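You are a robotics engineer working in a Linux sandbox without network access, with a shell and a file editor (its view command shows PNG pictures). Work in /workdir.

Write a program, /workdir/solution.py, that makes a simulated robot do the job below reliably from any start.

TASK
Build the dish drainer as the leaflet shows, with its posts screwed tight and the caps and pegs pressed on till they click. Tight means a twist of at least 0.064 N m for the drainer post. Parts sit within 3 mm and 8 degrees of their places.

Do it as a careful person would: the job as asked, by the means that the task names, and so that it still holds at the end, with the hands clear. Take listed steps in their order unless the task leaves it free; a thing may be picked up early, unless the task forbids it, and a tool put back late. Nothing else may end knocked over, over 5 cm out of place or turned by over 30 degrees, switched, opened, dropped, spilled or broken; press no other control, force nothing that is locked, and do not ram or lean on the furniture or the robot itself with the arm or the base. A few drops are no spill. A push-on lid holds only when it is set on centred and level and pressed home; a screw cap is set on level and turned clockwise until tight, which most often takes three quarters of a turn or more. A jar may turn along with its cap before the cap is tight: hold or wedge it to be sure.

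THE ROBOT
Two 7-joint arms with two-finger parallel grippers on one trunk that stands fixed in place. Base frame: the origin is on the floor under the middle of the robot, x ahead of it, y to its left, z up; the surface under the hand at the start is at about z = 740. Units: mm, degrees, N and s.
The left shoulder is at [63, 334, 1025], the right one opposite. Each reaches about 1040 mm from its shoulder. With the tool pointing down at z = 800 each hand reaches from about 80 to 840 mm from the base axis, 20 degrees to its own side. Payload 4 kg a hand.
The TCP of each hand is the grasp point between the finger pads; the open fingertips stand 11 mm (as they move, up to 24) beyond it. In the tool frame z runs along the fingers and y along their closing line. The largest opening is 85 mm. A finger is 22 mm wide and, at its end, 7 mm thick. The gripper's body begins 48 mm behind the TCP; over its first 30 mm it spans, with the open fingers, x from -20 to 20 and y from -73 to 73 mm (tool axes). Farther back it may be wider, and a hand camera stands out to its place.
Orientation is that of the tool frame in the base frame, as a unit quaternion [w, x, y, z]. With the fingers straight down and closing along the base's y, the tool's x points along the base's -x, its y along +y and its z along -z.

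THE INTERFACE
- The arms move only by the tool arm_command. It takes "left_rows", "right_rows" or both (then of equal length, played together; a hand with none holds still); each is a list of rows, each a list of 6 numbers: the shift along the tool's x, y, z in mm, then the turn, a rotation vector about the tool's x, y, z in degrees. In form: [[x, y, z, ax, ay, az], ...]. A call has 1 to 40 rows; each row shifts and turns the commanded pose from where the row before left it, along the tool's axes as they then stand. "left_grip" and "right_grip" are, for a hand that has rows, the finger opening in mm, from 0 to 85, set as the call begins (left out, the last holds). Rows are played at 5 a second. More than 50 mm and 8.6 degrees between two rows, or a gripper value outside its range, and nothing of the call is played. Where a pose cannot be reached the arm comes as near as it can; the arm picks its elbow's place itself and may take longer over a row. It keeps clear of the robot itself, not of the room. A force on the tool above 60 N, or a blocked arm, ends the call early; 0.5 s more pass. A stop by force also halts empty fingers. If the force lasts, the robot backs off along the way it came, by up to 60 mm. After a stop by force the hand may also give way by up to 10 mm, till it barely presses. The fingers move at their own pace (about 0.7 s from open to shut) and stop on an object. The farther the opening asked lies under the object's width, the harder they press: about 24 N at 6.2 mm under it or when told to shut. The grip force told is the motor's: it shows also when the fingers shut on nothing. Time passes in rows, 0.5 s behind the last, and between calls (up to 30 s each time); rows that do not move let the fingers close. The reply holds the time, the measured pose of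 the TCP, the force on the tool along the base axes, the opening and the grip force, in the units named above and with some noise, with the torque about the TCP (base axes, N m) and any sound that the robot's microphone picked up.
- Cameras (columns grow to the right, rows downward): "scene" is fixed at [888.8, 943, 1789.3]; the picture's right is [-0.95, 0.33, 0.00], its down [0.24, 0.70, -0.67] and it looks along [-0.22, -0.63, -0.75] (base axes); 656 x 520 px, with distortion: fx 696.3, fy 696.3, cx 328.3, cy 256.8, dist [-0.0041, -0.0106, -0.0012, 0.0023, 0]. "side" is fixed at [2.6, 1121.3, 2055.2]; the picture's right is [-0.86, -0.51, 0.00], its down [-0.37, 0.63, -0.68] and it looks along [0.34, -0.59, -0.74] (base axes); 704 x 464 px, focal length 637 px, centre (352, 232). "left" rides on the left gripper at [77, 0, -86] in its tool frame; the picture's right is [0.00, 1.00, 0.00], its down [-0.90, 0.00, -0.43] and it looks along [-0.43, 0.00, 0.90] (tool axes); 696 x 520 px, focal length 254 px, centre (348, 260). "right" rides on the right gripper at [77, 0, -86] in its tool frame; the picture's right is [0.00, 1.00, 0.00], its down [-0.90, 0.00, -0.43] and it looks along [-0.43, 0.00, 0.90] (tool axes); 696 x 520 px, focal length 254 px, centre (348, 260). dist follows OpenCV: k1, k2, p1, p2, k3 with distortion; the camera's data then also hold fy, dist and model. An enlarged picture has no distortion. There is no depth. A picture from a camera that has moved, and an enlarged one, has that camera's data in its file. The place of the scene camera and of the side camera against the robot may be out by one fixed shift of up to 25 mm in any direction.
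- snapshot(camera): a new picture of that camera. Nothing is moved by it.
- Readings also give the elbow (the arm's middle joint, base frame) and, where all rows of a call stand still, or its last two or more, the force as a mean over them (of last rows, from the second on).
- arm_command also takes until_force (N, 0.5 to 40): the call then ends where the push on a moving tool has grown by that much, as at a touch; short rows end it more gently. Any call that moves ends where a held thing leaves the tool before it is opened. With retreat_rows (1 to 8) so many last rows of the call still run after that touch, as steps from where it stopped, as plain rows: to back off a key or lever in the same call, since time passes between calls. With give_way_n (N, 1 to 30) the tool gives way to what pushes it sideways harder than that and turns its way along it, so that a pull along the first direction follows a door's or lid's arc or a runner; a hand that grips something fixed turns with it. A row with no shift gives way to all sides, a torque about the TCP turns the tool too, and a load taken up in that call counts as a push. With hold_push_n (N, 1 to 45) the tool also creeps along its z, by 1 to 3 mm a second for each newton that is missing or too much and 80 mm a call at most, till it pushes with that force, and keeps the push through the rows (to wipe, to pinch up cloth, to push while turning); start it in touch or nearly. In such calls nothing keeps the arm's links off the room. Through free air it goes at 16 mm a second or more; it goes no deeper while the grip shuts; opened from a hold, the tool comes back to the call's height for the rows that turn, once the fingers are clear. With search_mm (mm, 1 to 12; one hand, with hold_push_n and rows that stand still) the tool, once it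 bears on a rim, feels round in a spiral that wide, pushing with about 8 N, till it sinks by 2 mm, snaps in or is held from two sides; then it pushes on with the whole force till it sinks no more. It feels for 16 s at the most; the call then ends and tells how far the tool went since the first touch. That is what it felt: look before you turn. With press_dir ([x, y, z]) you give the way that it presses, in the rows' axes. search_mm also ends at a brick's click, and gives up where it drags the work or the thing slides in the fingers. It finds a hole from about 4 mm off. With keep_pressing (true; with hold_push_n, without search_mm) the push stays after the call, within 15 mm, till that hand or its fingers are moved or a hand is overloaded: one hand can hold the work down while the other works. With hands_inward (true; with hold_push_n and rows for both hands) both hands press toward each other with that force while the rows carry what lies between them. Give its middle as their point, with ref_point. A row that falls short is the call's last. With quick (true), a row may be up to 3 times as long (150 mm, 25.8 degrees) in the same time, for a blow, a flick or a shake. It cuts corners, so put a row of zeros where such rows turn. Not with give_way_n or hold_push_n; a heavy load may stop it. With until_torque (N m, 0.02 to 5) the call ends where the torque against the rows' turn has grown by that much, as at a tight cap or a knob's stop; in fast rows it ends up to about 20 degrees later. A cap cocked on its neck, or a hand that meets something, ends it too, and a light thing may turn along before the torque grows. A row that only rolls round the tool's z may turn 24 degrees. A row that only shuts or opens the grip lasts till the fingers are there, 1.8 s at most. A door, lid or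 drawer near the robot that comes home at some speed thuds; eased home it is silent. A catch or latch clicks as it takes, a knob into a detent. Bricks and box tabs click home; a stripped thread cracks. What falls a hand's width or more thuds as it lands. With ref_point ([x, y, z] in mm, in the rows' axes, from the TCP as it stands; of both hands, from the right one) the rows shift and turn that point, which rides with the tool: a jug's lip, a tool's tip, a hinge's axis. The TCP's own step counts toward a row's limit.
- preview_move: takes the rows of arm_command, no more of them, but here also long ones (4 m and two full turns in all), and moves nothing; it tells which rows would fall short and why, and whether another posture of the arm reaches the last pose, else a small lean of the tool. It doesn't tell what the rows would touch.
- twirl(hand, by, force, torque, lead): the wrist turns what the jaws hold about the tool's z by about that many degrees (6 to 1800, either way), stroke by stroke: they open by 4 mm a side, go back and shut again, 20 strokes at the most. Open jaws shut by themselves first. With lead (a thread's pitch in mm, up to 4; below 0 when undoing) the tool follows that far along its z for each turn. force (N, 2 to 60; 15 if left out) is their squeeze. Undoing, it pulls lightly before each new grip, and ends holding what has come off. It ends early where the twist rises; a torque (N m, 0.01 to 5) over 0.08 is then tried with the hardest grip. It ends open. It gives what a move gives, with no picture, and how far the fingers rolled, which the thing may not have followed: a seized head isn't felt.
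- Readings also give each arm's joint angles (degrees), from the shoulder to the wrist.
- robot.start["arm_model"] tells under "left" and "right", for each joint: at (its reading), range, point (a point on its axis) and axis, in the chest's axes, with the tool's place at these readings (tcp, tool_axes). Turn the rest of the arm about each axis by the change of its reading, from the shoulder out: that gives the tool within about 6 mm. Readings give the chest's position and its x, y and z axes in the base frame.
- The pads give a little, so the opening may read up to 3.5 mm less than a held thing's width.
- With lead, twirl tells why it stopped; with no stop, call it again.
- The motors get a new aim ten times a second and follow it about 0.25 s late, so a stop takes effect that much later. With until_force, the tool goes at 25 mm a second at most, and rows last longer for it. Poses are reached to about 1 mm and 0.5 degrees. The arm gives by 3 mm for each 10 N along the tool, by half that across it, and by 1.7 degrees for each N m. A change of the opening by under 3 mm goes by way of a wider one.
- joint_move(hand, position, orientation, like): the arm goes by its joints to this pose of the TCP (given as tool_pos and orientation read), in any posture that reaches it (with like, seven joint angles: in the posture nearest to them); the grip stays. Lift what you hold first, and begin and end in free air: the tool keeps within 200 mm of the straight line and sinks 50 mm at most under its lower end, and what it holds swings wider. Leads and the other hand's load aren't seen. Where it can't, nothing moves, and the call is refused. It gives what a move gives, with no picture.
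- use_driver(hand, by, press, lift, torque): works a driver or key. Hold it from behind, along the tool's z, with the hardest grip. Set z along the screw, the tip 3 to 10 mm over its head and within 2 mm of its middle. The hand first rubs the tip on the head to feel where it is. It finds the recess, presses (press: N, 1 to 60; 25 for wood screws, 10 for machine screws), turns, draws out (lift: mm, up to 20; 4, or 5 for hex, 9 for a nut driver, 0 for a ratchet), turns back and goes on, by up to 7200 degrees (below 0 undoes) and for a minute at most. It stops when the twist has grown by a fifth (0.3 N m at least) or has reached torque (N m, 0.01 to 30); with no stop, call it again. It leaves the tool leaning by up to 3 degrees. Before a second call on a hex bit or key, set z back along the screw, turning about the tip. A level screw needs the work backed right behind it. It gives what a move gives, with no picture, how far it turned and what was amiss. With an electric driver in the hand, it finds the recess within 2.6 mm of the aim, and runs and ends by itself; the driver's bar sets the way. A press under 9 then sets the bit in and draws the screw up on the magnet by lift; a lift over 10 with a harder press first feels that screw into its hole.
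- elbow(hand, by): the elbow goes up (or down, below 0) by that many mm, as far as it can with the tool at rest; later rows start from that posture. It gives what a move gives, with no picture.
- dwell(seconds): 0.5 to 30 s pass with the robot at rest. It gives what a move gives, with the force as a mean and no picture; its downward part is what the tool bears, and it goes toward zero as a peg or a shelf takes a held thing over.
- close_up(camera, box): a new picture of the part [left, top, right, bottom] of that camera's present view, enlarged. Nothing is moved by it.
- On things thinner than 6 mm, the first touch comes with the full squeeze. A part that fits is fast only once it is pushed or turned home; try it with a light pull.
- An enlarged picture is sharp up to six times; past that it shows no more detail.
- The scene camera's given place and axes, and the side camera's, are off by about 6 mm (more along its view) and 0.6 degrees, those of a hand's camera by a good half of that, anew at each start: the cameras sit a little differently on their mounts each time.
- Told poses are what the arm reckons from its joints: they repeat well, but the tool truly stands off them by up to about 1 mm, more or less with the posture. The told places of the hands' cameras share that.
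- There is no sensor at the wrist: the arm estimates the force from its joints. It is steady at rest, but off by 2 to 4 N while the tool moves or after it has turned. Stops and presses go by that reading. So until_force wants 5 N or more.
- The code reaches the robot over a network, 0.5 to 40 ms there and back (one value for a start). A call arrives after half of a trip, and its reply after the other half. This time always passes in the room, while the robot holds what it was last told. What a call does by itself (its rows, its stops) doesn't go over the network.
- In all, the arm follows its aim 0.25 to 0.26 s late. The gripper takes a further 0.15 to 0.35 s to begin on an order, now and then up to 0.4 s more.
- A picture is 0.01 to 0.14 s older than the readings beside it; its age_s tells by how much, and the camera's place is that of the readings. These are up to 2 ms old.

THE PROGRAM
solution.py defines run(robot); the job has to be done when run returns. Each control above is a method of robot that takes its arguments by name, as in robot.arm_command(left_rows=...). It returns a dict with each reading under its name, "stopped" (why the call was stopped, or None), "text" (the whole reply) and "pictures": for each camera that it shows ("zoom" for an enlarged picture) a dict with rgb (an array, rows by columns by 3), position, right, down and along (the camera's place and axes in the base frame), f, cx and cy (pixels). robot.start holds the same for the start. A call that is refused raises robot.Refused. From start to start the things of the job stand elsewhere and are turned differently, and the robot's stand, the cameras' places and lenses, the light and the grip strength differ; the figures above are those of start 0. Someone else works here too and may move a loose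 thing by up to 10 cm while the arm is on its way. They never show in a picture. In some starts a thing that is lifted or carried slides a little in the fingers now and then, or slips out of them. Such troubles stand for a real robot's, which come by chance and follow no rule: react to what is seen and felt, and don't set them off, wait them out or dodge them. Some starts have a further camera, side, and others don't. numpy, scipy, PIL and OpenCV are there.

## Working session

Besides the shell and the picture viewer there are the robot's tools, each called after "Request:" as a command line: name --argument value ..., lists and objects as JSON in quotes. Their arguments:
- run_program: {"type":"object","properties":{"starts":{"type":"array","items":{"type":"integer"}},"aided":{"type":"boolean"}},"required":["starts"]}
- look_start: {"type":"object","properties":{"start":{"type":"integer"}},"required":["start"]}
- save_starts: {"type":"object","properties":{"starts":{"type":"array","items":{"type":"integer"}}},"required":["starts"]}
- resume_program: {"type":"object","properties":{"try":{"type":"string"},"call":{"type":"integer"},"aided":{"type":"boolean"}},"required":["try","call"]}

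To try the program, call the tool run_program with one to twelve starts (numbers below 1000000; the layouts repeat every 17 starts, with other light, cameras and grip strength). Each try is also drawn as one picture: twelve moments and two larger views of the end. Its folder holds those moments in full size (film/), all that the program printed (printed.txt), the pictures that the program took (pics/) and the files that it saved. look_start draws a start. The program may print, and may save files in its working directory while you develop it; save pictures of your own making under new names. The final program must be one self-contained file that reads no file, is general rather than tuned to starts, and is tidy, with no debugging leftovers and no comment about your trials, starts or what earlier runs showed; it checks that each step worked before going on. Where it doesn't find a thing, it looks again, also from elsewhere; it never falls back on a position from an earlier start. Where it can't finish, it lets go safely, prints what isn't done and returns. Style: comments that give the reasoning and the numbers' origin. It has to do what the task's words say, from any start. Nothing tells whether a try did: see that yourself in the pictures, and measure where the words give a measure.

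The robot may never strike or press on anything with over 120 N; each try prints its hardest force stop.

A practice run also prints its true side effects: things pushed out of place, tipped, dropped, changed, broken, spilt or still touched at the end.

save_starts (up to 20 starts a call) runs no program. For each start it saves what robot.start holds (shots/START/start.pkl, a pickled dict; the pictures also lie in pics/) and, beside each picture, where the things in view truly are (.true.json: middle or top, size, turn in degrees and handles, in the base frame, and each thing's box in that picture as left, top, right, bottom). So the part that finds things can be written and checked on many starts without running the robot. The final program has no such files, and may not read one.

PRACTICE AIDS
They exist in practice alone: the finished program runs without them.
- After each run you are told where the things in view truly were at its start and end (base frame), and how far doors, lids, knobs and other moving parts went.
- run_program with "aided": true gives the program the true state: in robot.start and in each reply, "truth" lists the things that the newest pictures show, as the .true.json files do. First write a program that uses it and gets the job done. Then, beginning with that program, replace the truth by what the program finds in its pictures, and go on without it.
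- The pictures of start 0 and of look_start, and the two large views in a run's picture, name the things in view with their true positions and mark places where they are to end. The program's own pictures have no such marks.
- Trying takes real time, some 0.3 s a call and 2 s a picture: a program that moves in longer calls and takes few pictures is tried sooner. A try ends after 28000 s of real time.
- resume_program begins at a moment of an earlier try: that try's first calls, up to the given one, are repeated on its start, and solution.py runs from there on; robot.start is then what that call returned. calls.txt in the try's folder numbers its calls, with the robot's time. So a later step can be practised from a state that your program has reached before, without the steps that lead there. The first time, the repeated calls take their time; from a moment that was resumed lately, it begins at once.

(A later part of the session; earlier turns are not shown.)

Request:
run_program --starts '[1017,1015,1016,1031,1003,1042,1037,52,55,61,58,67]'

```text
start 1017: the program ran to its end; ended at 1337 s after 897 calls; force stops 0; side effects: none; picture: runs/025_start1017/film.png
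truly, at the start (base frame, mm): drainer base middle [498.0, -119.0, 753.0], turned -92.0 degrees; plate hoop middle [455.0, 274.0, 789.0], turned -90.0 degrees; plate hoop middle [455.0, 232.0, 789.0], turned -90.0 degrees; plate hoop middle [455.0, 190.0, 789.0], turned -90.0 degrees; plate hoop middle [455.0, 148.0, 789.0], turned -90.0 degrees; plate hoop middle [455.0, 106.0, 789.0], turned -90.0 degrees; drainer shelf middle [600.0, -467.0, 760.0], turned -158.0 degrees; cutlery cup middle [348.0, -640.0, 783.0], turned -115.0 degrees; drainer post middle [575.0, 273.0, 812.0], turned -90.0 degrees; ball cap middle [424.0, 71.0, 759.0], turned 111.0 degrees; drainer post middle [575.0, 218.0, 812.0], turned -90.0 degrees; ball cap middle [611.0, 229.0, 759.0], turned 86.0 degrees; drainer post middle [575.0, 163.0, 812.0], turned -90.0 degrees; ball cap middle [532.0, 262.0, 759.0], turned 129.0 degrees; drainer post middle [575.0, 108.0, 812.0], turned -90.0 degrees; ball cap middle [639.0, 181.0, 749.0], turned 179.0 degrees
truly, at the end (base frame, mm): drainer base middle [486.0, -120.0, 753.0], turned -98.0 degrees; plate hoop middle [488.0, -107.0, 793.0], turned -98.0 degrees; plate hoop middle [492.0, -74.0, 793.0], turned -98.0 degrees; plate hoop middle [496.0, -48.0, 793.0], turned -98.0 degrees; plate hoop middle [500.0, -17.0, 793.0], turned -98.0 degrees; plate hoop middle [504.0, 14.0, 793.0], turned -98.0 degrees; drainer shelf middle [474.0, -209.0, 879.0], turned -98.0 degrees; cutlery cup middle [474.0, -209.0, 853.0], turned -73.0 degrees; drainer post middle [568.0, -172.0, 822.0], turned -128.0 degrees; ball cap middle [380.0, -245.0, 883.0], turned 108.0 degrees; drainer post middle [393.0, -148.0, 822.0], turned -134.0 degrees; ball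 cap middle [568.0, -172.0, 883.0], turned 11.0 degrees; drainer post middle [554.0, -269.0, 822.0], turned -126.0 degrees; ball cap middle [393.0, -148.0, 883.0], turned 126.0 degrees; drainer post middle [380.0, -245.0, 822.0], turned -152.0 degrees; ball cap middle [554.0, -269.0, 883.0], turned 77.0 degrees
Setback: the post does not enter its seat.
The dish drainer is built.
end t 1337 real 2566 calls 897

start 1015: the program ran to its end; ended at 1141 s after 797 calls; force stops 0; side effects: none; picture: runs/025_start1015/film.png
truly, at the start (base frame, mm): drainer base middle [497.0, 39.0, 753.0], turned -91.0 degrees; plate hoop middle [455.0, 424.0, 789.0], turned -90.0 degrees; plate hoop middle [455.0, 382.0, 789.0], turned -90.0 degrees; plate hoop middle [455.0, 340.0, 789.0], turned -90.0 degrees; plate hoop middle [455.0, 298.0, 789.0], turned -90.0 degrees; plate hoop middle [455.0, 256.0, 789.0], turned -90.0 degrees; drainer shelf middle [460.0, -267.0, 767.0], turned -94.0 degrees; cutlery cup middle [730.0, -417.0, 783.0], turned 88.0 degrees; drainer post middle [575.0, 423.0, 812.0], turned -90.0 degrees; ball cap middle [692.0, 290.0, 751.0], turned 103.0 degrees; drainer post middle [575.0, 368.0, 812.0], turned -90.0 degrees; ball cap middle [540.0, 389.0, 759.0], turned 79.0 degrees; drainer post middle [575.0, 313.0, 812.0], turned -90.0 degrees; ball cap middle [325.0, 516.0, 751.0], turned -39.0 degrees; drainer post middle [575.0, 258.0, 812.0], turned -90.0 degrees; ball cap middle [292.0, 419.0, 751.0], turned -113.0 degrees
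truly, at the end (base frame, mm): drainer base middle [496.0, 38.0, 753.0], turned -91.0 degrees; plate hoop middle [496.0, 52.0, 793.0], turned -91.0 degrees; plate hoop middle [497.0, 83.0, 793.0], turned -92.0 degrees; plate hoop middle [498.0, 114.0, 793.0], turned -91.0 degrees; plate hoop middle [498.0, 145.0, 793.0], turned -91.0 degrees; plate hoop middle [499.0, 176.0, 793.0], turned -91.0 degrees; drainer shelf middle [494.0, -52.0, 879.0], turned -91.0 degrees; cutlery cup middle [494.0, -53.0, 853.0], turned 126.0 degrees; drainer post middle [583.0, -4.0, 822.0], turned -131.0 degrees; ball cap middle [405.0, -98.0, 883.0], turned 64.0 degrees; drainer post middle [407.0, 0.0, 822.0], turned -130.0 degrees; ball cap middle [581.0, -102.0, 883.0], turned -9.0 degrees; drainer post middle [581.0, -102.0, 822.0], turned -115.0 degrees; ball cap middle [583.0, -4.0, 883.0], turned -90.0 degrees; drainer post middle [405.0, -98.0, 822.0], turned -127.0 degrees; ball cap middle [407.0, 0.0, 883.0], turned -112.0 degrees
Setback: the right hand stopped in row 12 (right hand): the held thing left the tool; the commanded pose is now the measured one.
The dish drainer is built.
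end t 1141 real 2123 calls 797

start 1016: the program ran to its end; ended at 1481 s after 953 calls; force stops 0; side effects: none; picture: runs/025_start1016/film.png
truly, at the start (base frame, mm): drainer base middle [500.0, -24.0, 753.0], turned -89.0 degrees; plate hoop middle [505.0, 374.0, 789.0], turned -90.0 degrees; plate hoop middle [505.0, 332.0, 789.0], turned -90.0 degrees; plate hoop middle [505.0, 290.0, 789.0], turned -90.0 degrees; plate hoop middle [505.0, 248.0, 789.0], turned -90.0 degrees; plate hoop middle [505.0, 206.0, 789.0], turned -90.0 degrees; drainer shelf middle [494.0, -283.0, 767.0], turned -94.0 degrees; cutlery cup middle [465.0, -480.0, 786.0], turned 59.0 degrees; drainer post middle [625.0, 373.0, 812.0], turned -90.0 degrees; ball cap middle [370.0, 213.0, 759.0], turned 102.0 degrees; drainer post middle [625.0, 318.0, 812.0], turned -90.0 degrees; ball cap middle [548.0, 479.0, 751.0], turned -67.0 degrees; drainer post middle [625.0, 263.0, 812.0], turned -90.0 degrees; ball cap middle [331.0, 99.0, 751.0], turned -35.0 degrees; drainer post middle [625.0, 208.0, 812.0], turned -90.0 degrees; ball cap middle [356.0, -21.0, 751.0], turned -40.0 degrees
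truly, at the end (base frame, mm): drainer base middle [479.0, -36.0, 753.0], turned -98.0 degrees; plate hoop middle [481.0, -22.0, 793.0], turned -98.0 degrees; plate hoop middle [485.0, 8.0, 793.0], turned -98.0 degrees; plate hoop middle [490.0, 37.0, 793.0], turned -98.0 degrees; plate hoop middle [495.0, 70.0, 793.0], turned -98.0 degrees; plate hoop middle [499.0, 100.0, 793.0], turned -98.0 degrees; drainer shelf middle [467.0, -125.0, 879.0], turned -98.0 degrees; cutlery cup middle [467.0, -126.0, 853.0], turned 129.0 degrees; drainer post middle [560.0, -89.0, 822.0], turned -82.0 degrees; ball cap middle [386.0, -63.0, 883.0], turned 61.0 degrees; drainer post middle [386.0, -63.0, 822.0], turned -139.0 degrees; ball cap middle [560.0, -89.0, 883.0], turned -125.0 degrees; drainer post middle [546.0, -186.0, 822.0], turned -132.0 degrees; ball cap middle [546.0, -186.0, 883.0], turned -82.0 degrees; drainer post middle [372.0, -160.0, 822.0], turned -141.0 degrees; ball cap middle [372.0, -160.0, 883.0], turned -132.0 degrees
Setback: the drainer is not where it was.
The dish drainer is built.
end t 1481 real 2676 calls 953

start 1031: the program ran to its end; ended at 1145 s after 774 calls; force stops 0; side effects: none; picture: runs/025_start1031/film.png
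truly, at the start (base frame, mm): drainer base middle [524.0, -18.0, 753.0], turned -93.0 degrees; plate hoop middle [505.0, 374.0, 789.0], turned -90.0 degrees; plate hoop middle [505.0, 332.0, 789.0], turned -90.0 degrees; plate hoop middle [505.0, 290.0, 789.0], turned -90.0 degrees; plate hoop middle [505.0, 248.0, 789.0], turned -90.0 degrees; plate hoop middle [505.0, 206.0, 789.0], turned -90.0 degrees; drainer shelf middle [489.0, -287.0, 767.0], turned -85.0 degrees; cutlery cup middle [762.0, -353.0, 783.0], turned -12.0 degrees; drainer post middle [625.0, 372.0, 812.0], turned -90.0 degrees; ball cap middle [331.0, 98.0, 751.0], turned 135.0 degrees; drainer post middle [625.0, 317.0, 812.0], turned -90.0 degrees; ball cap middle [582.0, 194.0, 759.0], turned 176.0 degrees; drainer post middle [625.0, 262.0, 812.0], turned -90.0 degrees; ball cap middle [386.0, 352.0, 759.0], turned 146.0 degrees; drainer post middle [625.0, 207.0, 812.0], turned -90.0 degrees; ball cap middle [371.0, -61.0, 751.0], turned 92.0 degrees
truly, at the end (base frame, mm): drainer base middle [526.0, -18.0, 753.0], turned -92.0 degrees; plate hoop middle [526.0, -4.0, 793.0], turned -93.0 degrees; plate hoop middle [528.0, 27.0, 793.0], turned -92.0 degrees; plate hoop middle [529.0, 58.0, 793.0], turned -92.0 degrees; plate hoop middle [530.0, 87.0, 793.0], turned -92.0 degrees; plate hoop middle [531.0, 120.0, 793.0], turned -92.0 degrees; drainer shelf middle [523.0, -107.0, 879.0], turned -92.0 degrees; cutlery cup middle [523.0, -108.0, 853.0], turned 0.0 degrees; drainer post middle [612.0, -61.0, 822.0], turned -131.0 degrees; ball cap middle [436.0, -54.0, 883.0], turned 84.0 degrees; drainer post middle [436.0, -54.0, 822.0], turned -127.0 degrees; ball cap middle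 [608.0, -159.0, 883.0], turned 165.0 degrees; drainer post middle [608.0, -159.0, 822.0], turned -114.0 degrees; ball cap middle [432.0, -152.0, 883.0], turned 85.0 degrees; drainer post middle [432.0, -152.0, 822.0], turned -128.0 degrees; ball cap middle [612.0, -61.0, 883.0], turned 77.0 degrees
The dish drainer is built.
end t 1144 real 2156 calls 774

start 1003: the program ran to its end; ended at 1226 s after 805 calls; force stops 0; side effects: none; picture: runs/025_start1003/film.png
truly, at the start (base frame, mm): drainer base middle [604.0, 0.0, 753.0], turned -11.0 degrees; plate hoop middle [605.0, 424.0, 789.0], turned -90.0 degrees; plate hoop middle [605.0, 382.0, 789.0], turned -90.0 degrees; plate hoop middle [605.0, 340.0, 789.0], turned -90.0 degrees; plate hoop middle [605.0, 298.0, 789.0], turned -90.0 degrees; plate hoop middle [605.0, 256.0, 789.0], turned -90.0 degrees; drainer shelf middle [780.0, -267.0, 757.0], turned -85.0 degrees; cutlery cup middle [406.0, -243.0, 783.0], turned 153.0 degrees; drainer post middle [725.0, 423.0, 812.0], turned -90.0 degrees; ball cap middle [437.0, 241.0, 751.0], turned 39.0 degrees; drainer post middle [725.0, 368.0, 812.0], turned -90.0 degrees; ball cap middle [640.0, 500.0, 751.0], turned -53.0 degrees; drainer post middle [725.0, 313.0, 812.0], turned -90.0 degrees; ball cap middle [466.0, 450.0, 759.0], turned 72.0 degrees; drainer post middle [725.0, 258.0, 812.0], turned -90.0 degrees; ball cap middle [638.0, 223.0, 759.0], turned -147.0 degrees
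truly, at the end (base frame, mm): drainer base middle [605.0, 1.0, 753.0], turned -11.0 degrees; plate hoop middle [470.0, 28.0, 793.0], turned 169.0 degrees; plate hoop middle [501.0, 22.0, 793.0], turned 169.0 degrees; plate hoop middle [531.0, 16.0, 793.0], turned 169.0 degrees; plate hoop middle [563.0, 10.0, 793.0], turned 169.0 degrees; plate hoop middle [591.0, 4.0, 793.0], turned 169.0 degrees; drainer shelf middle [693.0, -15.0, 879.0], turned -11.0 degrees; cutlery cup middle [694.0, -15.0, 853.0], turned 179.0 degrees; drainer post middle [661.0, 80.0, 822.0], turned -112.0 degrees; ball cap middle [757.0, 61.0, 883.0], turned -62.0 degrees; drainer post middle [628.0, -93.0, 822.0], turned -118.0 degrees; ball cap middle [661.0, 80.0, 883.0], turned -105.0 degrees; drainer post middle [757.0, 61.0, 822.0], turned -104.0 degrees; ball cap middle [628.0, -93.0, 883.0], turned -52.0 degrees; drainer post middle [724.0, -111.0, 822.0], turned -69.0 degrees; ball cap middle [724.0, -111.0, 883.0], turned -153.0 degrees
The dish drainer is built.
end t 1226 real 2256 calls 805

start 1042: the program ran to its end; ended at 1156 s after 782 calls; force stops 0; side effects: none; picture: runs/025_start1042/film.png
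truly, at the start (base frame, mm): drainer base middle [417.0, -124.0, 753.0], turned 87.0 degrees; plate hoop middle [421.0, 261.0, 789.0], turned -90.0 degrees; plate hoop middle [421.0, 219.0, 789.0], turned -90.0 degrees; plate hoop middle [421.0, 177.0, 789.0], turned -90.0 degrees; plate hoop middle [421.0, 135.0, 789.0], turned -90.0 degrees; plate hoop middle [422.0, 93.0, 789.0], turned -90.0 degrees; drainer shelf middle [448.0, -380.0, 767.0], turned -90.0 degrees; cutlery cup middle [257.0, -577.0, 783.0], turned -16.0 degrees; drainer post middle [541.0, 260.0, 812.0], turned -90.0 degrees; ball cap middle [286.0, 341.0, 751.0], turned -115.0 degrees; drainer post middle [541.0, 205.0, 812.0], turned -90.0 degrees; ball cap middle [223.0, 15.0, 751.0], turned 78.0 degrees; drainer post middle [541.0, 150.0, 812.0], turned -90.0 degrees; ball cap middle [270.0, -133.0, 751.0], turned 20.0 degrees; drainer post middle [542.0, 95.0, 812.0], turned -90.0 degrees; ball cap middle [331.0, 279.0, 759.0], turned 25.0 degrees
truly, at the end (base frame, mm): drainer base middle [418.0, -123.0, 753.0], turned 87.0 degrees; plate hoop middle [417.0, -137.0, 793.0], turned -93.0 degrees; plate hoop middle [416.0, -170.0, 793.0], turned -93.0 degrees; plate hoop middle [414.0, -201.0, 793.0], turned -93.0 degrees; plate hoop middle [412.0, -232.0, 793.0], turned -93.0 degrees; plate hoop middle [411.0, -260.0, 793.0], turned -93.0 degrees; drainer shelf middle [423.0, -35.0, 879.0], turned -93.0 degrees; cutlery cup middle [423.0, -34.0, 853.0], turned 54.0 degrees; drainer post middle [513.0, 10.0, 822.0], turned -116.0 degrees; ball cap middle [332.0, -78.0, 883.0], turned -133.0 degrees; drainer post middle [337.0, 20.0, 822.0], turned -126.0 degrees; ball cap middle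 [337.0, 20.0, 883.0], turned 64.0 degrees; drainer post middle [508.0, -87.0, 822.0], turned -104.0 degrees; ball cap middle [513.0, 10.0, 883.0], turned 85.0 degrees; drainer post middle [332.0, -78.0, 822.0], turned -114.0 degrees; ball cap middle [508.0, -87.0, 883.0], turned -40.0 degrees
The dish drainer is built.
end t 1156 real 2230 calls 782

start 1037: the program ran to its end; ended at 1390 s after 892 calls; force stops 0; side effects: none; picture: runs/025_start1037/film.png
truly, at the start (base frame, mm): drainer base middle [604.0, 0.0, 753.0], turned -11.0 degrees; plate hoop middle [605.0, 424.0, 789.0], turned -90.0 degrees; plate hoop middle [605.0, 382.0, 789.0], turned -90.0 degrees; plate hoop middle [605.0, 340.0, 789.0], turned -90.0 degrees; plate hoop middle [605.0, 298.0, 789.0], turned -90.0 degrees; plate hoop middle [605.0, 256.0, 789.0], turned -90.0 degrees; drainer shelf middle [780.0, -267.0, 757.0], turned -85.0 degrees; cutlery cup middle [406.0, -243.0, 783.0], turned 153.0 degrees; drainer post middle [725.0, 422.0, 812.0], turned -90.0 degrees; ball cap middle [437.0, 241.0, 751.0], turned 39.0 degrees; drainer post middle [725.0, 367.0, 812.0], turned -90.0 degrees; ball cap middle [640.0, 500.0, 751.0], turned -53.0 degrees; drainer post middle [725.0, 312.0, 812.0], turned -90.0 degrees; ball cap middle [466.0, 450.0, 759.0], turned 72.0 degrees; drainer post middle [725.0, 257.0, 812.0], turned -90.0 degrees; ball cap middle [638.0, 223.0, 759.0], turned -147.0 degrees
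truly, at the end (base frame, mm): drainer base middle [603.0, -1.0, 753.0], turned -12.0 degrees; plate hoop middle [468.0, 27.0, 793.0], turned 168.0 degrees; plate hoop middle [498.0, 21.0, 793.0], turned 168.0 degrees; plate hoop middle [529.0, 14.0, 793.0], turned 168.0 degrees; plate hoop middle [559.0, 8.0, 793.0], turned 168.0 degrees; plate hoop middle [589.0, 2.0, 793.0], turned 168.0 degrees; drainer shelf middle [689.0, -18.0, 879.0], turned -12.0 degrees; cutlery cup middle [688.0, -17.0, 853.0], turned -166.0 degrees; drainer post middle [660.0, 77.0, 822.0], turned -118.0 degrees; ball cap middle [756.0, 57.0, 883.0], turned -70.0 degrees; drainer post middle [624.0, -95.0, 822.0], turned -128.0 degrees; ball cap middle [660.0, 77.0, 883.0], turned -113.0 degrees; drainer post middle [756.0, 57.0, 822.0], turned -103.0 degrees; ball cap middle [624.0, -95.0, 883.0], turned -49.0 degrees; drainer post middle [720.0, -115.0, 822.0], turned -72.0 degrees; ball cap middle [720.0, -115.0, 883.0], turned -118.0 degrees
Setback: the right hand stopped in row 11 (right hand): the held thing left the tool; the commanded pose is now the measured one.
Setback: the cup is not home in its seat.
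The dish drainer is built.
end t 1390 real 2458 calls 892

start 52: the program ran to its end; ended at 1194 s after 807 calls; force stops 0; side effects: none; picture: runs/025_start52/film.png
truly, at the start (base frame, mm): drainer base middle [516.0, -131.0, 753.0], turned -90.0 degrees; plate hoop middle [527.0, 267.0, 789.0], turned -89.0 degrees; plate hoop middle [528.0, 225.0, 789.0], turned -89.0 degrees; plate hoop middle [529.0, 183.0, 789.0], turned -89.0 degrees; plate hoop middle [529.0, 141.0, 789.0], turned -89.0 degrees; plate hoop middle [530.0, 99.0, 789.0], turned -89.0 degrees; drainer shelf middle [491.0, -389.0, 767.0], turned -88.0 degrees; cutlery cup middle [699.0, -484.0, 783.0], turned -131.0 degrees; drainer post middle [647.0, 268.0, 812.0], turned -89.0 degrees; ball cap middle [410.0, 361.0, 751.0], turned 170.0 degrees; drainer post middle [648.0, 213.0, 812.0], turned -89.0 degrees; ball cap middle [489.0, 332.0, 751.0], turned -102.0 degrees; drainer post middle [649.0, 158.0, 812.0], turned -89.0 degrees; ball cap middle [373.0, -162.0, 751.0], turned -19.0 degrees; drainer post middle [650.0, 103.0, 812.0], turned -89.0 degrees; ball cap middle [593.0, 386.0, 751.0], turned 101.0 degrees
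truly, at the end (base frame, mm): drainer base middle [517.0, -132.0, 753.0], turned -90.0 degrees; plate hoop middle [518.0, -120.0, 793.0], turned -90.0 degrees; plate hoop middle [518.0, -87.0, 793.0], turned -90.0 degrees; plate hoop middle [518.0, -58.0, 793.0], turned -90.0 degrees; plate hoop middle [518.0, -25.0, 793.0], turned -90.0 degrees; plate hoop middle [517.0, 6.0, 793.0], turned -90.0 degrees; drainer shelf middle [518.0, -221.0, 879.0], turned -90.0 degrees; cutlery cup middle [517.0, -222.0, 853.0], turned -125.0 degrees; drainer post middle [605.0, -172.0, 822.0], turned -112.0 degrees; ball cap middle [429.0, -172.0, 883.0], turned 106.0 degrees; drainer post middle [429.0, -172.0, 822.0], turned -130.0 degrees; ball cap middle [606.0, -270.0, 883.0], turned -51.0 degrees; drainer post middle [606.0, -270.0, 822.0], turned -124.0 degrees; ball cap middle [430.0, -270.0, 883.0], turned -46.0 degrees; drainer post middle [430.0, -270.0, 822.0], turned -129.0 degrees; ball cap middle [605.0, -172.0, 883.0], turned 38.0 degrees
Setback: the cap is not in the fingers.
The dish drainer is built.
end t 1194 real 2212 calls 807

start 55: the program ran to its end; ended at 1290 s after 874 calls; force stops 0; side effects: none; picture: runs/025_start55/film.png
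truly, at the start (base frame, mm): drainer base middle [397.0, -60.0, 753.0], turned 18.0 degrees; plate hoop middle [405.0, 324.0, 789.0], turned -90.0 degrees; plate hoop middle [405.0, 282.0, 789.0], turned -90.0 degrees; plate hoop middle [405.0, 240.0, 789.0], turned -90.0 degrees; plate hoop middle [405.0, 198.0, 789.0], turned -90.0 degrees; plate hoop middle [405.0, 156.0, 789.0], turned -90.0 degrees; drainer shelf middle [387.0, -345.0, 767.0], turned -103.0 degrees; cutlery cup middle [528.0, -487.0, 791.0], turned 126.0 degrees; drainer post middle [525.0, 323.0, 812.0], turned -90.0 degrees; ball cap middle [576.0, 270.0, 751.0], turned 122.0 degrees; drainer post middle [525.0, 268.0, 812.0], turned -90.0 degrees; ball cap middle [329.0, 396.0, 751.0], turned -76.0 degrees; drainer post middle [525.0, 213.0, 812.0], turned -90.0 degrees; ball cap middle [244.0, 107.0, 749.0], turned -37.0 degrees; drainer post middle [525.0, 158.0, 812.0], turned -90.0 degrees; ball cap middle [312.0, 195.0, 759.0], turned 152.0 degrees
truly, at the end (base frame, mm): drainer base middle [399.0, -62.0, 753.0], turned 18.0 degrees; plate hoop middle [356.0, -75.0, 793.0], turned -162.0 degrees; plate hoop middle [327.0, -85.0, 793.0], turned -162.0 degrees; plate hoop middle [299.0, -94.0, 793.0], turned -162.0 degrees; plate hoop middle [268.0, -104.0, 793.0], turned -162.0 degrees; plate hoop middle [386.0, -66.0, 793.0], turned -162.0 degrees; drainer shelf middle [484.0, -34.0, 879.0], turned 17.0 degrees; cutlery cup middle [484.0, -33.0, 853.0], turned -180.0 degrees; drainer post middle [410.0, 34.0, 822.0], turned -128.0 degrees; ball cap middle [557.0, -103.0, 883.0], turned 160.0 degrees; drainer post middle [464.0, -133.0, 822.0], turned -126.0 degrees; ball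 cap middle [410.0, 34.0, 883.0], turned -101.0 degrees; drainer post middle [503.0, 65.0, 822.0], turned -100.0 degrees; ball cap middle [464.0, -133.0, 883.0], turned -104.0 degrees; drainer post middle [557.0, -103.0, 822.0], turned -107.0 degrees; ball cap middle [503.0, 65.0, 883.0], turned 119.0 degrees
Setback: the hoop is not in the fingers.
Setback: the right hand stopped in row 7 (right hand): the held thing left the tool; the commanded pose is now the measured one.
Setback: the cup is not where it was.
The dish drainer is built.
end t 1290 real 2393 calls 874

start 61: the program ran to its end; ended at 1658 s after 1100 calls; force stops 0; side effects: none; picture: runs/025_start61/film.png
truly, at the start (base frame, mm): drainer base middle [614.0, -123.0, 753.0], turned -86.0 degrees; plate hoop middle [555.0, 274.0, 789.0], turned -90.0 degrees; plate hoop middle [555.0, 232.0, 789.0], turned -90.0 degrees; plate hoop middle [555.0, 190.0, 789.0], turned -90.0 degrees; plate hoop middle [555.0, 148.0, 789.0], turned -90.0 degrees; plate hoop middle [555.0, 106.0, 789.0], turned -90.0 degrees; drainer shelf middle [681.0, -540.0, 759.0], turned -23.0 degrees; cutlery cup middle [403.0, -411.0, 783.0], turned 75.0 degrees; drainer post middle [675.0, 273.0, 812.0], turned -90.0 degrees; ball cap middle [565.0, 395.0, 751.0], turned 129.0 degrees; drainer post middle [675.0, 218.0, 812.0], turned -90.0 degrees; ball cap middle [659.0, 404.0, 751.0], turned 143.0 degrees; drainer post middle [675.0, 163.0, 812.0], turned -90.0 degrees; ball cap middle [441.0, -2.0, 751.0], turned 142.0 degrees; drainer post middle [675.0, 108.0, 812.0], turned -90.0 degrees; ball cap middle [708.0, 162.0, 759.0], turned -72.0 degrees
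truly, at the end (base frame, mm): drainer base middle [568.0, -125.0, 753.0], turned -72.0 degrees; plate hoop middle [555.0, -81.0, 793.0], turned -72.0 degrees; plate hoop middle [546.0, -52.0, 793.0], turned -73.0 degrees; plate hoop middle [537.0, -23.0, 793.0], turned -72.0 degrees; plate hoop middle [565.0, -112.0, 793.0], turned 108.0 degrees; plate hoop middle [528.0, 5.0, 793.0], turned -72.0 degrees; drainer shelf middle [596.0, -209.0, 879.0], turned -72.0 degrees; cutlery cup middle [403.0, -411.0, 783.0], turned 75.0 degrees; drainer post middle [497.0, -190.0, 822.0], turned -116.0 degrees; ball cap middle [497.0, -190.0, 883.0], turned 70.0 degrees; drainer post middle [664.0, -137.0, 822.0], turned 47.0 degrees; ball cap middle [741.0, -148.0, 749.0], turned 76.0 degrees; drainer post middle [694.0, -230.0, 822.0], turned -108.0 degrees; ball cap middle [526.0, -283.0, 883.0], turned 120.0 degrees; drainer post middle [526.0, -283.0, 822.0], turned -104.0 degrees; ball cap middle [694.0, -230.0, 883.0], turned -58.0 degrees
Setback: the hoop is not in the fingers.
Setback: the left hand stopped in row 11 (left hand): the held thing left the tool; the commanded pose is now the measured one.
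Setback: the left hand stopped in row 4 (left hand): the held thing left the tool; the commanded pose is now the measured one.
Setback: the post is not between the fingers.
Setback: the left hand stopped in row 28 (left hand): the held thing left the tool; the commanded pose is now the measured one.
Setback: the fingers can't get at the cap.
Setback: the fingers can't get at the cap.
Setback: the fingers can't get at the cap.
Setback: the fingers can't get at the cap.
Setback: the fingers can't get at the cap.
Not done: cap 4, peg 1, peg 2, cup 1, making sure of the clicks.
end t 1658 real 2799 calls 1100

start 58: the program ran to its end; ended at 1153 s after 771 calls; force stops 0; side effects: none; picture: runs/025_start58/film.png
truly, at the start (base frame, mm): drainer base middle [402.0, 106.0, 753.0], turned -178.0 degrees; plate hoop middle [405.0, 474.0, 789.0], turned -90.0 degrees; plate hoop middle [405.0, 432.0, 789.0], turned -90.0 degrees; plate hoop middle [405.0, 390.0, 789.0], turned -90.0 degrees; plate hoop middle [405.0, 348.0, 789.0], turned -90.0 degrees; plate hoop middle [405.0, 306.0, 789.0], turned -90.0 degrees; drainer shelf middle [411.0, -123.0, 763.0], turned 90.0 degrees; cutlery cup middle [344.0, -386.0, 783.0], turned 110.0 degrees; drainer post middle [525.0, 473.0, 812.0], turned -90.0 degrees; ball cap middle [568.0, 530.0, 749.0], turned -20.0 degrees; drainer post middle [525.0, 418.0, 812.0], turned -90.0 degrees; ball cap middle [631.0, 524.0, 751.0], turned -5.0 degrees; drainer post middle [525.0, 363.0, 812.0], turned -90.0 degrees; ball cap middle [428.0, 249.0, 751.0], turned -167.0 degrees; drainer post middle [525.0, 308.0, 812.0], turned -90.0 degrees; ball cap middle [315.0, 574.0, 751.0], turned 25.0 degrees
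truly, at the end (base frame, mm): drainer base middle [401.0, 107.0, 753.0], turned -179.0 degrees; plate hoop middle [418.0, 108.0, 793.0], turned -179.0 degrees; plate hoop middle [446.0, 109.0, 793.0], turned -179.0 degrees; plate hoop middle [477.0, 110.0, 793.0], turned -178.0 degrees; plate hoop middle [508.0, 110.0, 793.0], turned -179.0 degrees; plate hoop middle [539.0, 111.0, 793.0], turned -179.0 degrees; drainer shelf middle [313.0, 105.0, 879.0], turned -179.0 degrees; cutlery cup middle [313.0, 105.0, 853.0], turned -179.0 degrees; drainer post middle [261.0, 192.0, 822.0], turned -131.0 degrees; ball cap middle [266.0, 16.0, 883.0], turned 122.0 degrees; drainer post middle [266.0, 16.0, 822.0], turned -152.0 degrees; ball cap middle [261.0, 192.0, 883.0], turned -17.0 degrees; drainer post middle [359.0, 194.0, 822.0], turned -116.0 degrees; ball cap middle [364.0, 18.0, 883.0], turned 152.0 degrees; drainer post middle [364.0, 18.0, 822.0], turned -127.0 degrees; ball cap middle [359.0, 194.0, 883.0], turned -42.0 degrees
The dish drainer is built.
end t 1153 real 2155 calls 771

start 67: the program ran to its end; ended at 1980 s after 1135 calls; force stops 0; side effects: none; picture: runs/025_start67/film.png
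truly, at the start (base frame, mm): drainer base middle [535.0, -20.0, 753.0], turned -90.0 degrees; plate hoop middle [505.0, 374.0, 789.0], turned -90.0 degrees; plate hoop middle [505.0, 332.0, 789.0], turned -90.0 degrees; plate hoop middle [505.0, 290.0, 789.0], turned -90.0 degrees; plate hoop middle [505.0, 248.0, 789.0], turned -90.0 degrees; plate hoop middle [505.0, 206.0, 789.0], turned -90.0 degrees; drainer shelf middle [500.0, -320.0, 767.0], turned -98.0 degrees; cutlery cup middle [778.0, -449.0, 783.0], turned 123.0 degrees; drainer post middle [625.0, 373.0, 812.0], turned -90.0 degrees; ball cap middle [461.0, 155.0, 749.0], turned -3.0 degrees; drainer post middle [625.0, 318.0, 812.0], turned -90.0 degrees; ball cap middle [335.0, 225.0, 749.0], turned 90.0 degrees; drainer post middle [625.0, 263.0, 812.0], turned -90.0 degrees; ball cap middle [395.0, 99.0, 751.0], turned 148.0 degrees; drainer post middle [625.0, 208.0, 812.0], turned -90.0 degrees; ball cap middle [357.0, -5.0, 751.0], turned -158.0 degrees
truly, at the end (base frame, mm): drainer base middle [534.0, -21.0, 753.0], turned -90.0 degrees; plate hoop middle [534.0, -7.0, 793.0], turned -91.0 degrees; plate hoop middle [535.0, 24.0, 793.0], turned -90.0 degrees; plate hoop middle [535.0, 57.0, 793.0], turned -90.0 degrees; plate hoop middle [535.0, 88.0, 793.0], turned -90.0 degrees; plate hoop middle [535.0, 119.0, 793.0], turned -90.0 degrees; drainer shelf middle [533.0, -111.0, 879.0], turned -90.0 degrees; cutlery cup middle [778.0, -449.0, 783.0], turned 123.0 degrees; drainer post middle [622.0, -62.0, 822.0], turned -122.0 degrees; ball cap middle [621.0, -160.0, 883.0], turned 136.0 degrees; drainer post middle [446.0, -61.0, 822.0], turned -135.0 degrees; ball cap middle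 [376.0, 1.0, 751.0], turned 16.0 degrees; drainer post middle [621.0, -160.0, 822.0], turned -107.0 degrees; ball cap middle [446.0, -61.0, 883.0], turned 164.0 degrees; drainer post middle [445.0, -159.0, 822.0], turned -131.0 degrees; ball cap middle [622.0, -62.0, 883.0], turned 179.0 degrees
Setback: the right hand stopped in row 1 (right hand): the held thing left the tool; the commanded pose is now the measured one.
Setback: the cap does not enter its seat.
Setback: the cap does not enter its seat.
Setback: the cap does not enter its seat.
Setback: the cap does not enter its seat.
Setback: the cap does not enter its seat.
Not done: cap 4, peg 1, peg 2, cup 1, making sure of the clicks.
end t 1980 real 4506 calls 1135
```

```bash
cd /workdir; grep -n "PRINT\|==== install cap" runs/025_start67/log.txt | cut -c1-150; n=$(grep "==== install cap 13" runs/025_start67/log.txt | head -1 | awk '{print $1}'); python3 dev/lg.py 025_start67 $((n-2)) $((n+190)) | cut -c1-210 | head -150
```

```text
797: 566  857.0 ==== install cap 10 real 1673
837: 596  900.7 ==== install cap 11 real 1741
879: 628  940.6 ==== install cap 12 real 1802
952: 683 1030.9 ==== install cap 13 real 1958
978: 702 1061.5 PRINT Setback: the right hand stopped in row 1 (right hand): the held thing left the tool; the commanded pose is now the measured one.
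979: 702 1061.5 ==== install cap 13 real 2007
1114: 788 1240.4 PRINT Setback: the cap does not enter its seat.
1115: 788 1240.4 ==== install cap 13 real 2467
1228: 871 1417.5 PRINT Setback: the cap does not enter its seat.
1229: 871 1417.5 ==== install cap 13 real 2950
1341: 953 1599.0 PRINT Setback: the cap does not enter its seat.
1342: 953 1599.0 ==== install cap 13 real 3452
1456:1037 1777.1 PRINT Setback: the cap does not enter its seat.
1457:1037 1777.1 ==== install cap 13 real 3933
1573:1123 1958.4 PRINT Setback: the cap does not enter its seat.
1586:1135 1979.5 PRINT Not done: cap 4, peg 1, peg 2, cup 1, making sure of the clicks.
1587:1135 1979.5 PRINT end t 1980 real 4506 calls 1135
681 r set_fingers/let_go 1 {'right_grip': 33.0} [607.6 -171.4 897.2] y-135 t[32. -33.] F [0.7, -0.2, 0.1] w 33.1 0.0
683 ==== install cap 13 real 1958
691  fit#168 examine cap [688, 691] a0.80 n58 c [333.1 224.5 755.4] lean 3.4 d [-0.7 0.2 6.6] [-2.4 5.3 2.5]
691  fit#169 at_rest cap [688, 691] a0.99 n79 c [334.4 224.4 749.7] lean 90.0 d [-0.1 0. -0.1] [0. 0. -0.]
691  > examine True cap c[334.4 224.4 749.7] lean 90 yaw -3
691  > sits install False [394.1 -122.5 90. ]
691  > plan ('right', (13.0), '[368.3 -7.7 749.8] [-35.2 84.9 35.2]', '[332.3 224.4 770.5] y0 t[-0. 0.]', '[20.8 0. 13. ] [0. -90. 0.]', 20) 10s
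695  fit#170 take cap [695] a1.00 n53 c [334.7 224.4 749.7] lean 90.0 d [0.4 -0. 0. ] [-0. 0. 0.]
696 r lower/take 6 [332.1 224.7 769.9] y0 t[0. 0.] F [0.1, -0.1, -0.2] w 38.9 0.1
697 r set_fingers/take 1 {'right_grip': 0.0} [332.1 224.7 769.8] y0 t[0. 0.] F [0.7, 0.0, -0.4] w 18.4 32.8
698 r take/take 5 [332.1 224.9 794.5] y0 t[0. 0.] F [0.8, 0.0, -0.3] w 18.4 32.8
702 r travel/travel 6 [385. 43. 801.6] y-91 t[-7. -7.] F [1.9, -1.2, 1.0] w 0.0 26.7 !! stop1: the held thing left the tool
702 PRINT Setback: the right hand stop1: the held thing left the tool.
702 ==== install cap 13 real 2007
703 r set_fingers/let_go 1 {'right_grip': 33.0} [385. 43.1 801.6] y-91 t[-7. -7.] F [2.0, -0.9, 1.5] w 32.9 0.1
714  find cap True [708, 711, 714] 4s a0.85 n43 c[401. -24. 756.1] lean 1 | a0.96 n21 c[448.7 -66.8 868.5] lean 3 | a0.54 n14 c[439.6 -50.6 906.5] lean 11
719 r mind_elbow/travel elbow [383.5 5.7 874.3] y-60 t[-16. -9.] F [2.6, -1.2, -0.8] w 85.2 0.1 !! right hand out of reach, approached as far as the arm can: row 1
721  fit#171 examine cap [717, 721] a0.95 n70 c [400.4 -23.8 755.8] lean 4.2 d [-0.5 0.2 -0.3] [-2.7 -3.6 -0.6]
721  fit#172 at_rest cap [717, 721] a0.62 n45 c [400.3 -23.8 750.9] lean 0.0 d [-0.1 0. 0. ] [-0. -0. 0.1]
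721  > examine True cap c[400.4 -23.8 755.8] lean 4 yaw -26
727  fit#174 examine cap [724, 727] a0.99 n73 c [400.8 -24.2 754.8] lean 3.4 d [0.4 -0.4 -1. ] [-0.4 1.2 -0. ]
727  fit#175 at_rest cap [724, 727] a0.64 n46 c [400.8 -24.1 750.9] lean 0.0 d [-0. 0.1 0. ] [-0. -0. -0.5]
727  > examine True cap c[400.8 -24.2 754.9] lean 3 yaw -46
727  > sits install False [139.2 -128.1 3.1]
727  > plan ('right', (5.5), True, '[393.4 -21.5 773. ] y-16 t[-8. -21.]', '[-6.1 -3.5 29.4] [-41.5 155.1 7.3]', 20) 0s
731  fit#177 take cap [731] a0.88 n46 c [401.6 -23.5 754.9] lean 3.2 d [0.8 0.7 0. ] [0. -0.1 0. ]
733 r lower/take 7 [394.3 -20.5 772.7] y-16 t[-8. -22.] F [0.0, 0.5, -0.5] w 39.1 0.1
734 r set_fingers/take 1 {'right_grip': 0.0} [394.3 -20.4 772.8] y-16 t[-8. -22.] F [-0.4, -0.2, -1.2] w 19.6 33.0
735 r take/take 5 [394. -20.6 797.3] y-16 t[-8. -22.] F [-0.1, -0.6, 0.0] w 19.6 32.3
743  fit#180 look_at_held cap [742, 743] a0.65 n38 c [443. -155.1 923.2] lean 0.7 d [1.1 0. -1. ] [-0.2 -0.7 0. ]
743  fit#181 slid cap [742, 743] a0.68 n41 c [443.1 -155.1 923.2] lean 2.3 d [1.1 0. -0.9] [-0.5 -2.3 0.1]
747 r lower/insert 9 [441.8 -152.4 919.3] y-61 t[-17. -10.] F [1.0, -1.3, 1.3] w 19.6 32.5 !! stop4: TOUCH
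748 r press/insert 10 {'hold_push_n': 8, 'search_mm': 4} [441.7 -151.6 918.9] y-61 t[-18. -10.] F [-1.1, -2.6, 9.5] w 19.6 33.0 !! the right tool went since the first touch: [0.0, 0.8, -0.4]
752  fit#186 look_at_held cap [751, 752] a0.66 n40 c [444.4 -156.5 919.1] lean 1.0 d [-0.1 -0. -0.2] [-0.1 -0.7 0. ]
752  fit#189 slid cap [751, 752] a0.70 n41 c [444.4 -156.5 919.1] lean 2.8 d [-5.5 -0. -15.2] [-0.4 -2.5 0.1] (+)
755 r lower/insert 9 [442.2 -153.5 918.9] y-61 t[-17. -9.] F [-0.7, 0.4, 1.9] w 19.6 32.8 !! stop4: TOUCH
756 r press/insert 10 {'hold_push_n': 8, 'search_mm': 4} [442.5 -153.3 918.7] y-61 t[-17. -9.] F [-2.0, -1.9, 9.2] w 19.6 32.8 !! the right tool went since the first touch: [0.2, 0.1, -0.1]
760  fit#192 look_at_held cap [759, 760] a0.68 n41 c [444.8 -157.1 919.1] lean 0.9 d [-0.2 0.1 -0. ] [-0.1 -0.7 0. ]
760  fit#195 slid cap [759, 760] a0.71 n41 c [444.8 -157. 919.1] lean 2.6 d [-5.3 0.1 -15.2] [-0.2 -2.5 -0. ] (+)
762 r lower/insert 9 [442.3 -153.8 919.2] y-61 t[-16. -8.] F [0.6, 0.2, 0.8] w 19.6 32.7 !! stop4: TOUCH
763 r press/insert 10 {'hold_push_n': 8, 'search_mm': 4} [442.4 -153.9 918.9] y-61 t[-16. -9.] F [-0.7, -2.2, 9.1] w 19.6 33.2 !! the right tool went since the first touch: [0.1, -0.2, -0.2]
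767  fit#198 look_at_held cap [766, 767] a0.69 n41 c [444.6 -156.9 919.3] lean 0.3 d [0. -0.1 0.1] [-0.1 -0.6 0. ]
767  fit#200 slid cap [766, 767] a0.72 n42 c [444.5 -156.7 919.4] lean 2.2 d [-2.3 -0.2 -7.6] [-0.4 -2.5 0. ] (+)
770 r lower/insert 9 [442.2 -153.5 919.2] y-61 t[-16. -8.] F [-0.2, 0.8, 0.8] w 19.6 32.3 !! stop4: TOUCH
771 r press/insert 10 {'hold_push_n': 8, 'search_mm': 4} [442.7 -153.2 919. ] y-61 t[-16. -8.] F [-1.9, 0.4, 7.9] w 19.6 33.3 !! the right tool went since the first touch: [0.5, 0.1, 0.0]
776  fit#204 look_at_held cap [775, 776] a0.68 n39 c [444.4 -157.7 923. ] lean 0.4 d [-0. 0. -0.1] [-0.1 -0.5 -0. ]
776  fit#205 slid cap [775, 776] a0.72 n41 c [444.4 -157.7 923. ] lean 1.6 d [-0.1 0. -0.1] [-0.1 -1.7 -0. ]
778 r lower/insert 9 [442.1 -153.9 919.2] y-61 t[-15. -8.] F [-1.2, 0.2, 0.2] w 19.6 32.7 !! stop4: TOUCH
779 r press/insert 10 {'hold_push_n': 8, 'search_mm': 4} [442.3 -154. 918.9] y-61 t[-16. -8.] F [-2.5, -2.8, 8.6] w 19.6 32.7 !! the right tool went since the first touch: [0.1, -0.2, -0.1]
783  fit#210 look_at_held cap [782, 783] a0.71 n40 c [444.7 -158.2 918.7] lean 0.8 d [0.1 0. -0.1] [-0.1 -0.7 0. ]
783  fit#211 slid cap [782, 783] a0.74 n42 c [444.6 -158. 918.9] lean 2.5 d [0.2 0. -0.3] [-0.3 -2.4 -0. ]
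785 r lower/insert 9 [441.6 -154.6 919.2] y-61 t[-15. -7.] F [1.2, -0.7, 0.7] w 19.6 32.6 !! stop4: TOUCH
786 r press/insert 10 {'hold_push_n': 8, 'search_mm': 4} [442.1 -154.3 919.1] y-60 t[-14. -8.] F [-0.5, 1.4, 8.8] w 19.6 33.4 !! the right tool went since the first touch: [0.4, 0.2, 0.0]
788 PRINT Setback: the cap does not enter its seat.
788 ==== install cap 13 real 2467
793 r lower/put_down 9 [373.1 0.3 773.4] y-15 t[-5. -16.] F [-1.0, -1.7, 2.1] w 19.6 33.2 !! stop9: TOUCH
794 r set_fingers/let_go 1 {'right_grip': 33.0} [373.2 0.3 773.3] y-15 t[-5. -16.] F [-0.2, -1.6, 2.0] w 33.6 0.0
802  fit#214 examine cap [799, 802] a0.98 n68 c [377.4 -1.2 755.6] lean 2.7 d [-0.1 -0.1 -0.2] [-1.9 -1.8 0.4]
802  fit#215 at_rest cap [799, 802] a0.61 n42 c [377.2 -1.1 750.9] lean 0.0 d [-0.1 0.1 0. ] [-0. 0. -0.1]
802  > examine True cap c[377.4 -1.2 755.6] lean 0 yaw -46
808  fit#217 examine cap [805, 808] a0.99 n70 c [377.5 -1.1 755.5] lean 2.3 d [0.1 0.1 -0.1] [-2.2 -0.8 -0.3]
808  fit#218 at_rest cap [805, 808] a0.62 n43 c [377.4 -1. 750.9] lean 0.0 d [-0. 0.1 0. ] [-0. 0. 0.3]
808  > examine True cap c[377.5 -1.1 755.5] lean 0 yaw -72
808  > sits install False [171.1 -128. 0. ]
808  > plan ('right', (2.1), True, '[377.5 -1.1 771.5] y-87 t[-0. -0.]', '[0. 0. 26.8] [23.5 178.5 -0. ]', 20) 0s
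812  fit#220 take cap [812] a0.98 n48 c [377.2 -1.3 755.5] lean 0.1 d [-0.3 -0.2 -0. ] [-0.1 0. -0.1]
813 r lower/take 7 [377. -0.7 771.9] y-87 t[-0. 0.] F [1.2, 0.7, -1.4] w 39.6 0.1
814 r set_fingers/take 1 {'right_grip': 0.0} [377. -0.7 771.9] y-87 t[-0. 0.] F [0.7, 0.8, -2.0] w 18.0 32.9
815 r take/take 5 [377.3 -0.7 796.2] y-87 t[-0. 0.] F [0.7, -0.7, -2.1] w 18.0 32.9
823  fit#223 look_at_held cap [822, 823] a0.85 n41 c [442.3 -157.7 923.5] lean 0.5 d [0.7 -0.3 -0.9] [-0. -0.5 0. ]
825 r lower/insert 9 [445.2 -158.7 917.7] y-60 t[0. 0.] F [0.1, -0.4, 1.0] w 18.0 33.3 !! stop4: TOUCH
826 r press/insert 10 {'hold_push_n': 8, 'search_mm': 4} [445.3 -158.5 917.5] y-60 t[0. 1.] F [-0.8, -2.2, 7.7] w 18.0 32.2 !! the right tool went since the first touch: [0.0, 0.1, 0.0]
831  fit#226 look_at_held cap [830, 831] a0.81 n39 c [445.1 -157.8 922.5] lean 0.6 d [0.2 0.2 0. ] [0. -0.4 -0. ]
833 r lower/insert 9 [444.1 -160. 917.7] y-60 t[1. 1.] F [-1.2, 1.8, 1.2] w 18.0 32.8 !! stop4: TOUCH
834 r press/insert 10 {'hold_push_n': 8, 'search_mm': 4} [444.3 -159.9 917.5] y-60 t[1. 0.] F [-0.4, 1.6, 8.8] w 18.0 33.1 !! the right tool went since the first touch: [0.2, 0.1, 0.0]
839  fit#229 look_at_held cap [838, 839] a0.81 n39 c [443.9 -159.9 922.2] lean 1.0 d [-0.1 -0.2 0. ] [0.1 -0.3 0. ]
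842 r lower/insert 9 [444.5 -159.8 917.9] y-61 t[1. 1.] F [-0.8, -0.6, 0.9] w 18.0 32.9 !! stop4: TOUCH
843 r press/insert 10 {'hold_push_n': 8, 'search_mm': 4} [444.6 -160. 917.7] y-60 t[1. 1.] F [0.2, -2.2, 8.3] w 18.0 32.5 !! the right tool went since the first touch: [0.0, -0.2, -0.1]
848  fit#232 look_at_held cap [847, 848] a0.82 n39 c [444.5 -159.5 923.1] lean 0.6 d [-0.1 0.1 0. ] [0. -0.5 0. ]
850 r lower/insert 9 [444.3 -160.1 917.9] y-60 t[1. 1.] F [0.1, -0.2, -0.2] w 18.0 32.7 !! stop4: TOUCH
851 r press/insert 10 {'hold_push_n': 8, 'search_mm': 4} [444.5 -160.2 917.7] y-60 t[1. 1.] F [1.2, -2.2, 7.0] w 18.0 32.7 !! the right tool went since the first touch: [0.1, -0.2, 0.0]
856  fit#235 look_at_held cap [855, 856] a0.83 n39 c [444.1 -159.7 922.3] lean 0.8 d [0.2 0. 0.4] [0. -0.3 -0. ]
859 r lower/insert 9 [445.2 -159.7 917.8] y-60 t[1. 2.] F [-0.1, -0.7, 0.8] w 18.0 32.7 !! stop4: TOUCH
860 r press/insert 10 {'hold_push_n': 8, 'search_mm': 4} [445.4 -159.6 917.6] y-60 t[1. 1.] F [-0.9, -3.5, 7.5] w 18.0 33.1 !! the right tool went since the first touch: [0.0, 0.1, -0.1]
865  fit#238 look_at_held cap [864, 865] a0.80 n37 c [444.5 -159.3 922.5] lean 0.9 d [-0.1 -0. -0.1] [0. -0.3 0. ]
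868 r lower/insert 9 [444.7 -160.2 917.9] y-60 t[2. 2.] F [-0.3, -1.9, 2.7] w 18.0 32.8 !! stop4: TOUCH
869 r press/insert 10 {'hold_push_n': 8, 'search_mm': 4} [444.6 -159.5 917.6] y-60 t[2. 2.] F [-1.5, -2.5, 9.0] w 18.0 32.8 !! the right tool went since the first touch: [-0.1, 0.5, 0.0]
871 PRINT Setback: the cap does not enter its seat.
871 ==== install cap 13 real 2950
```

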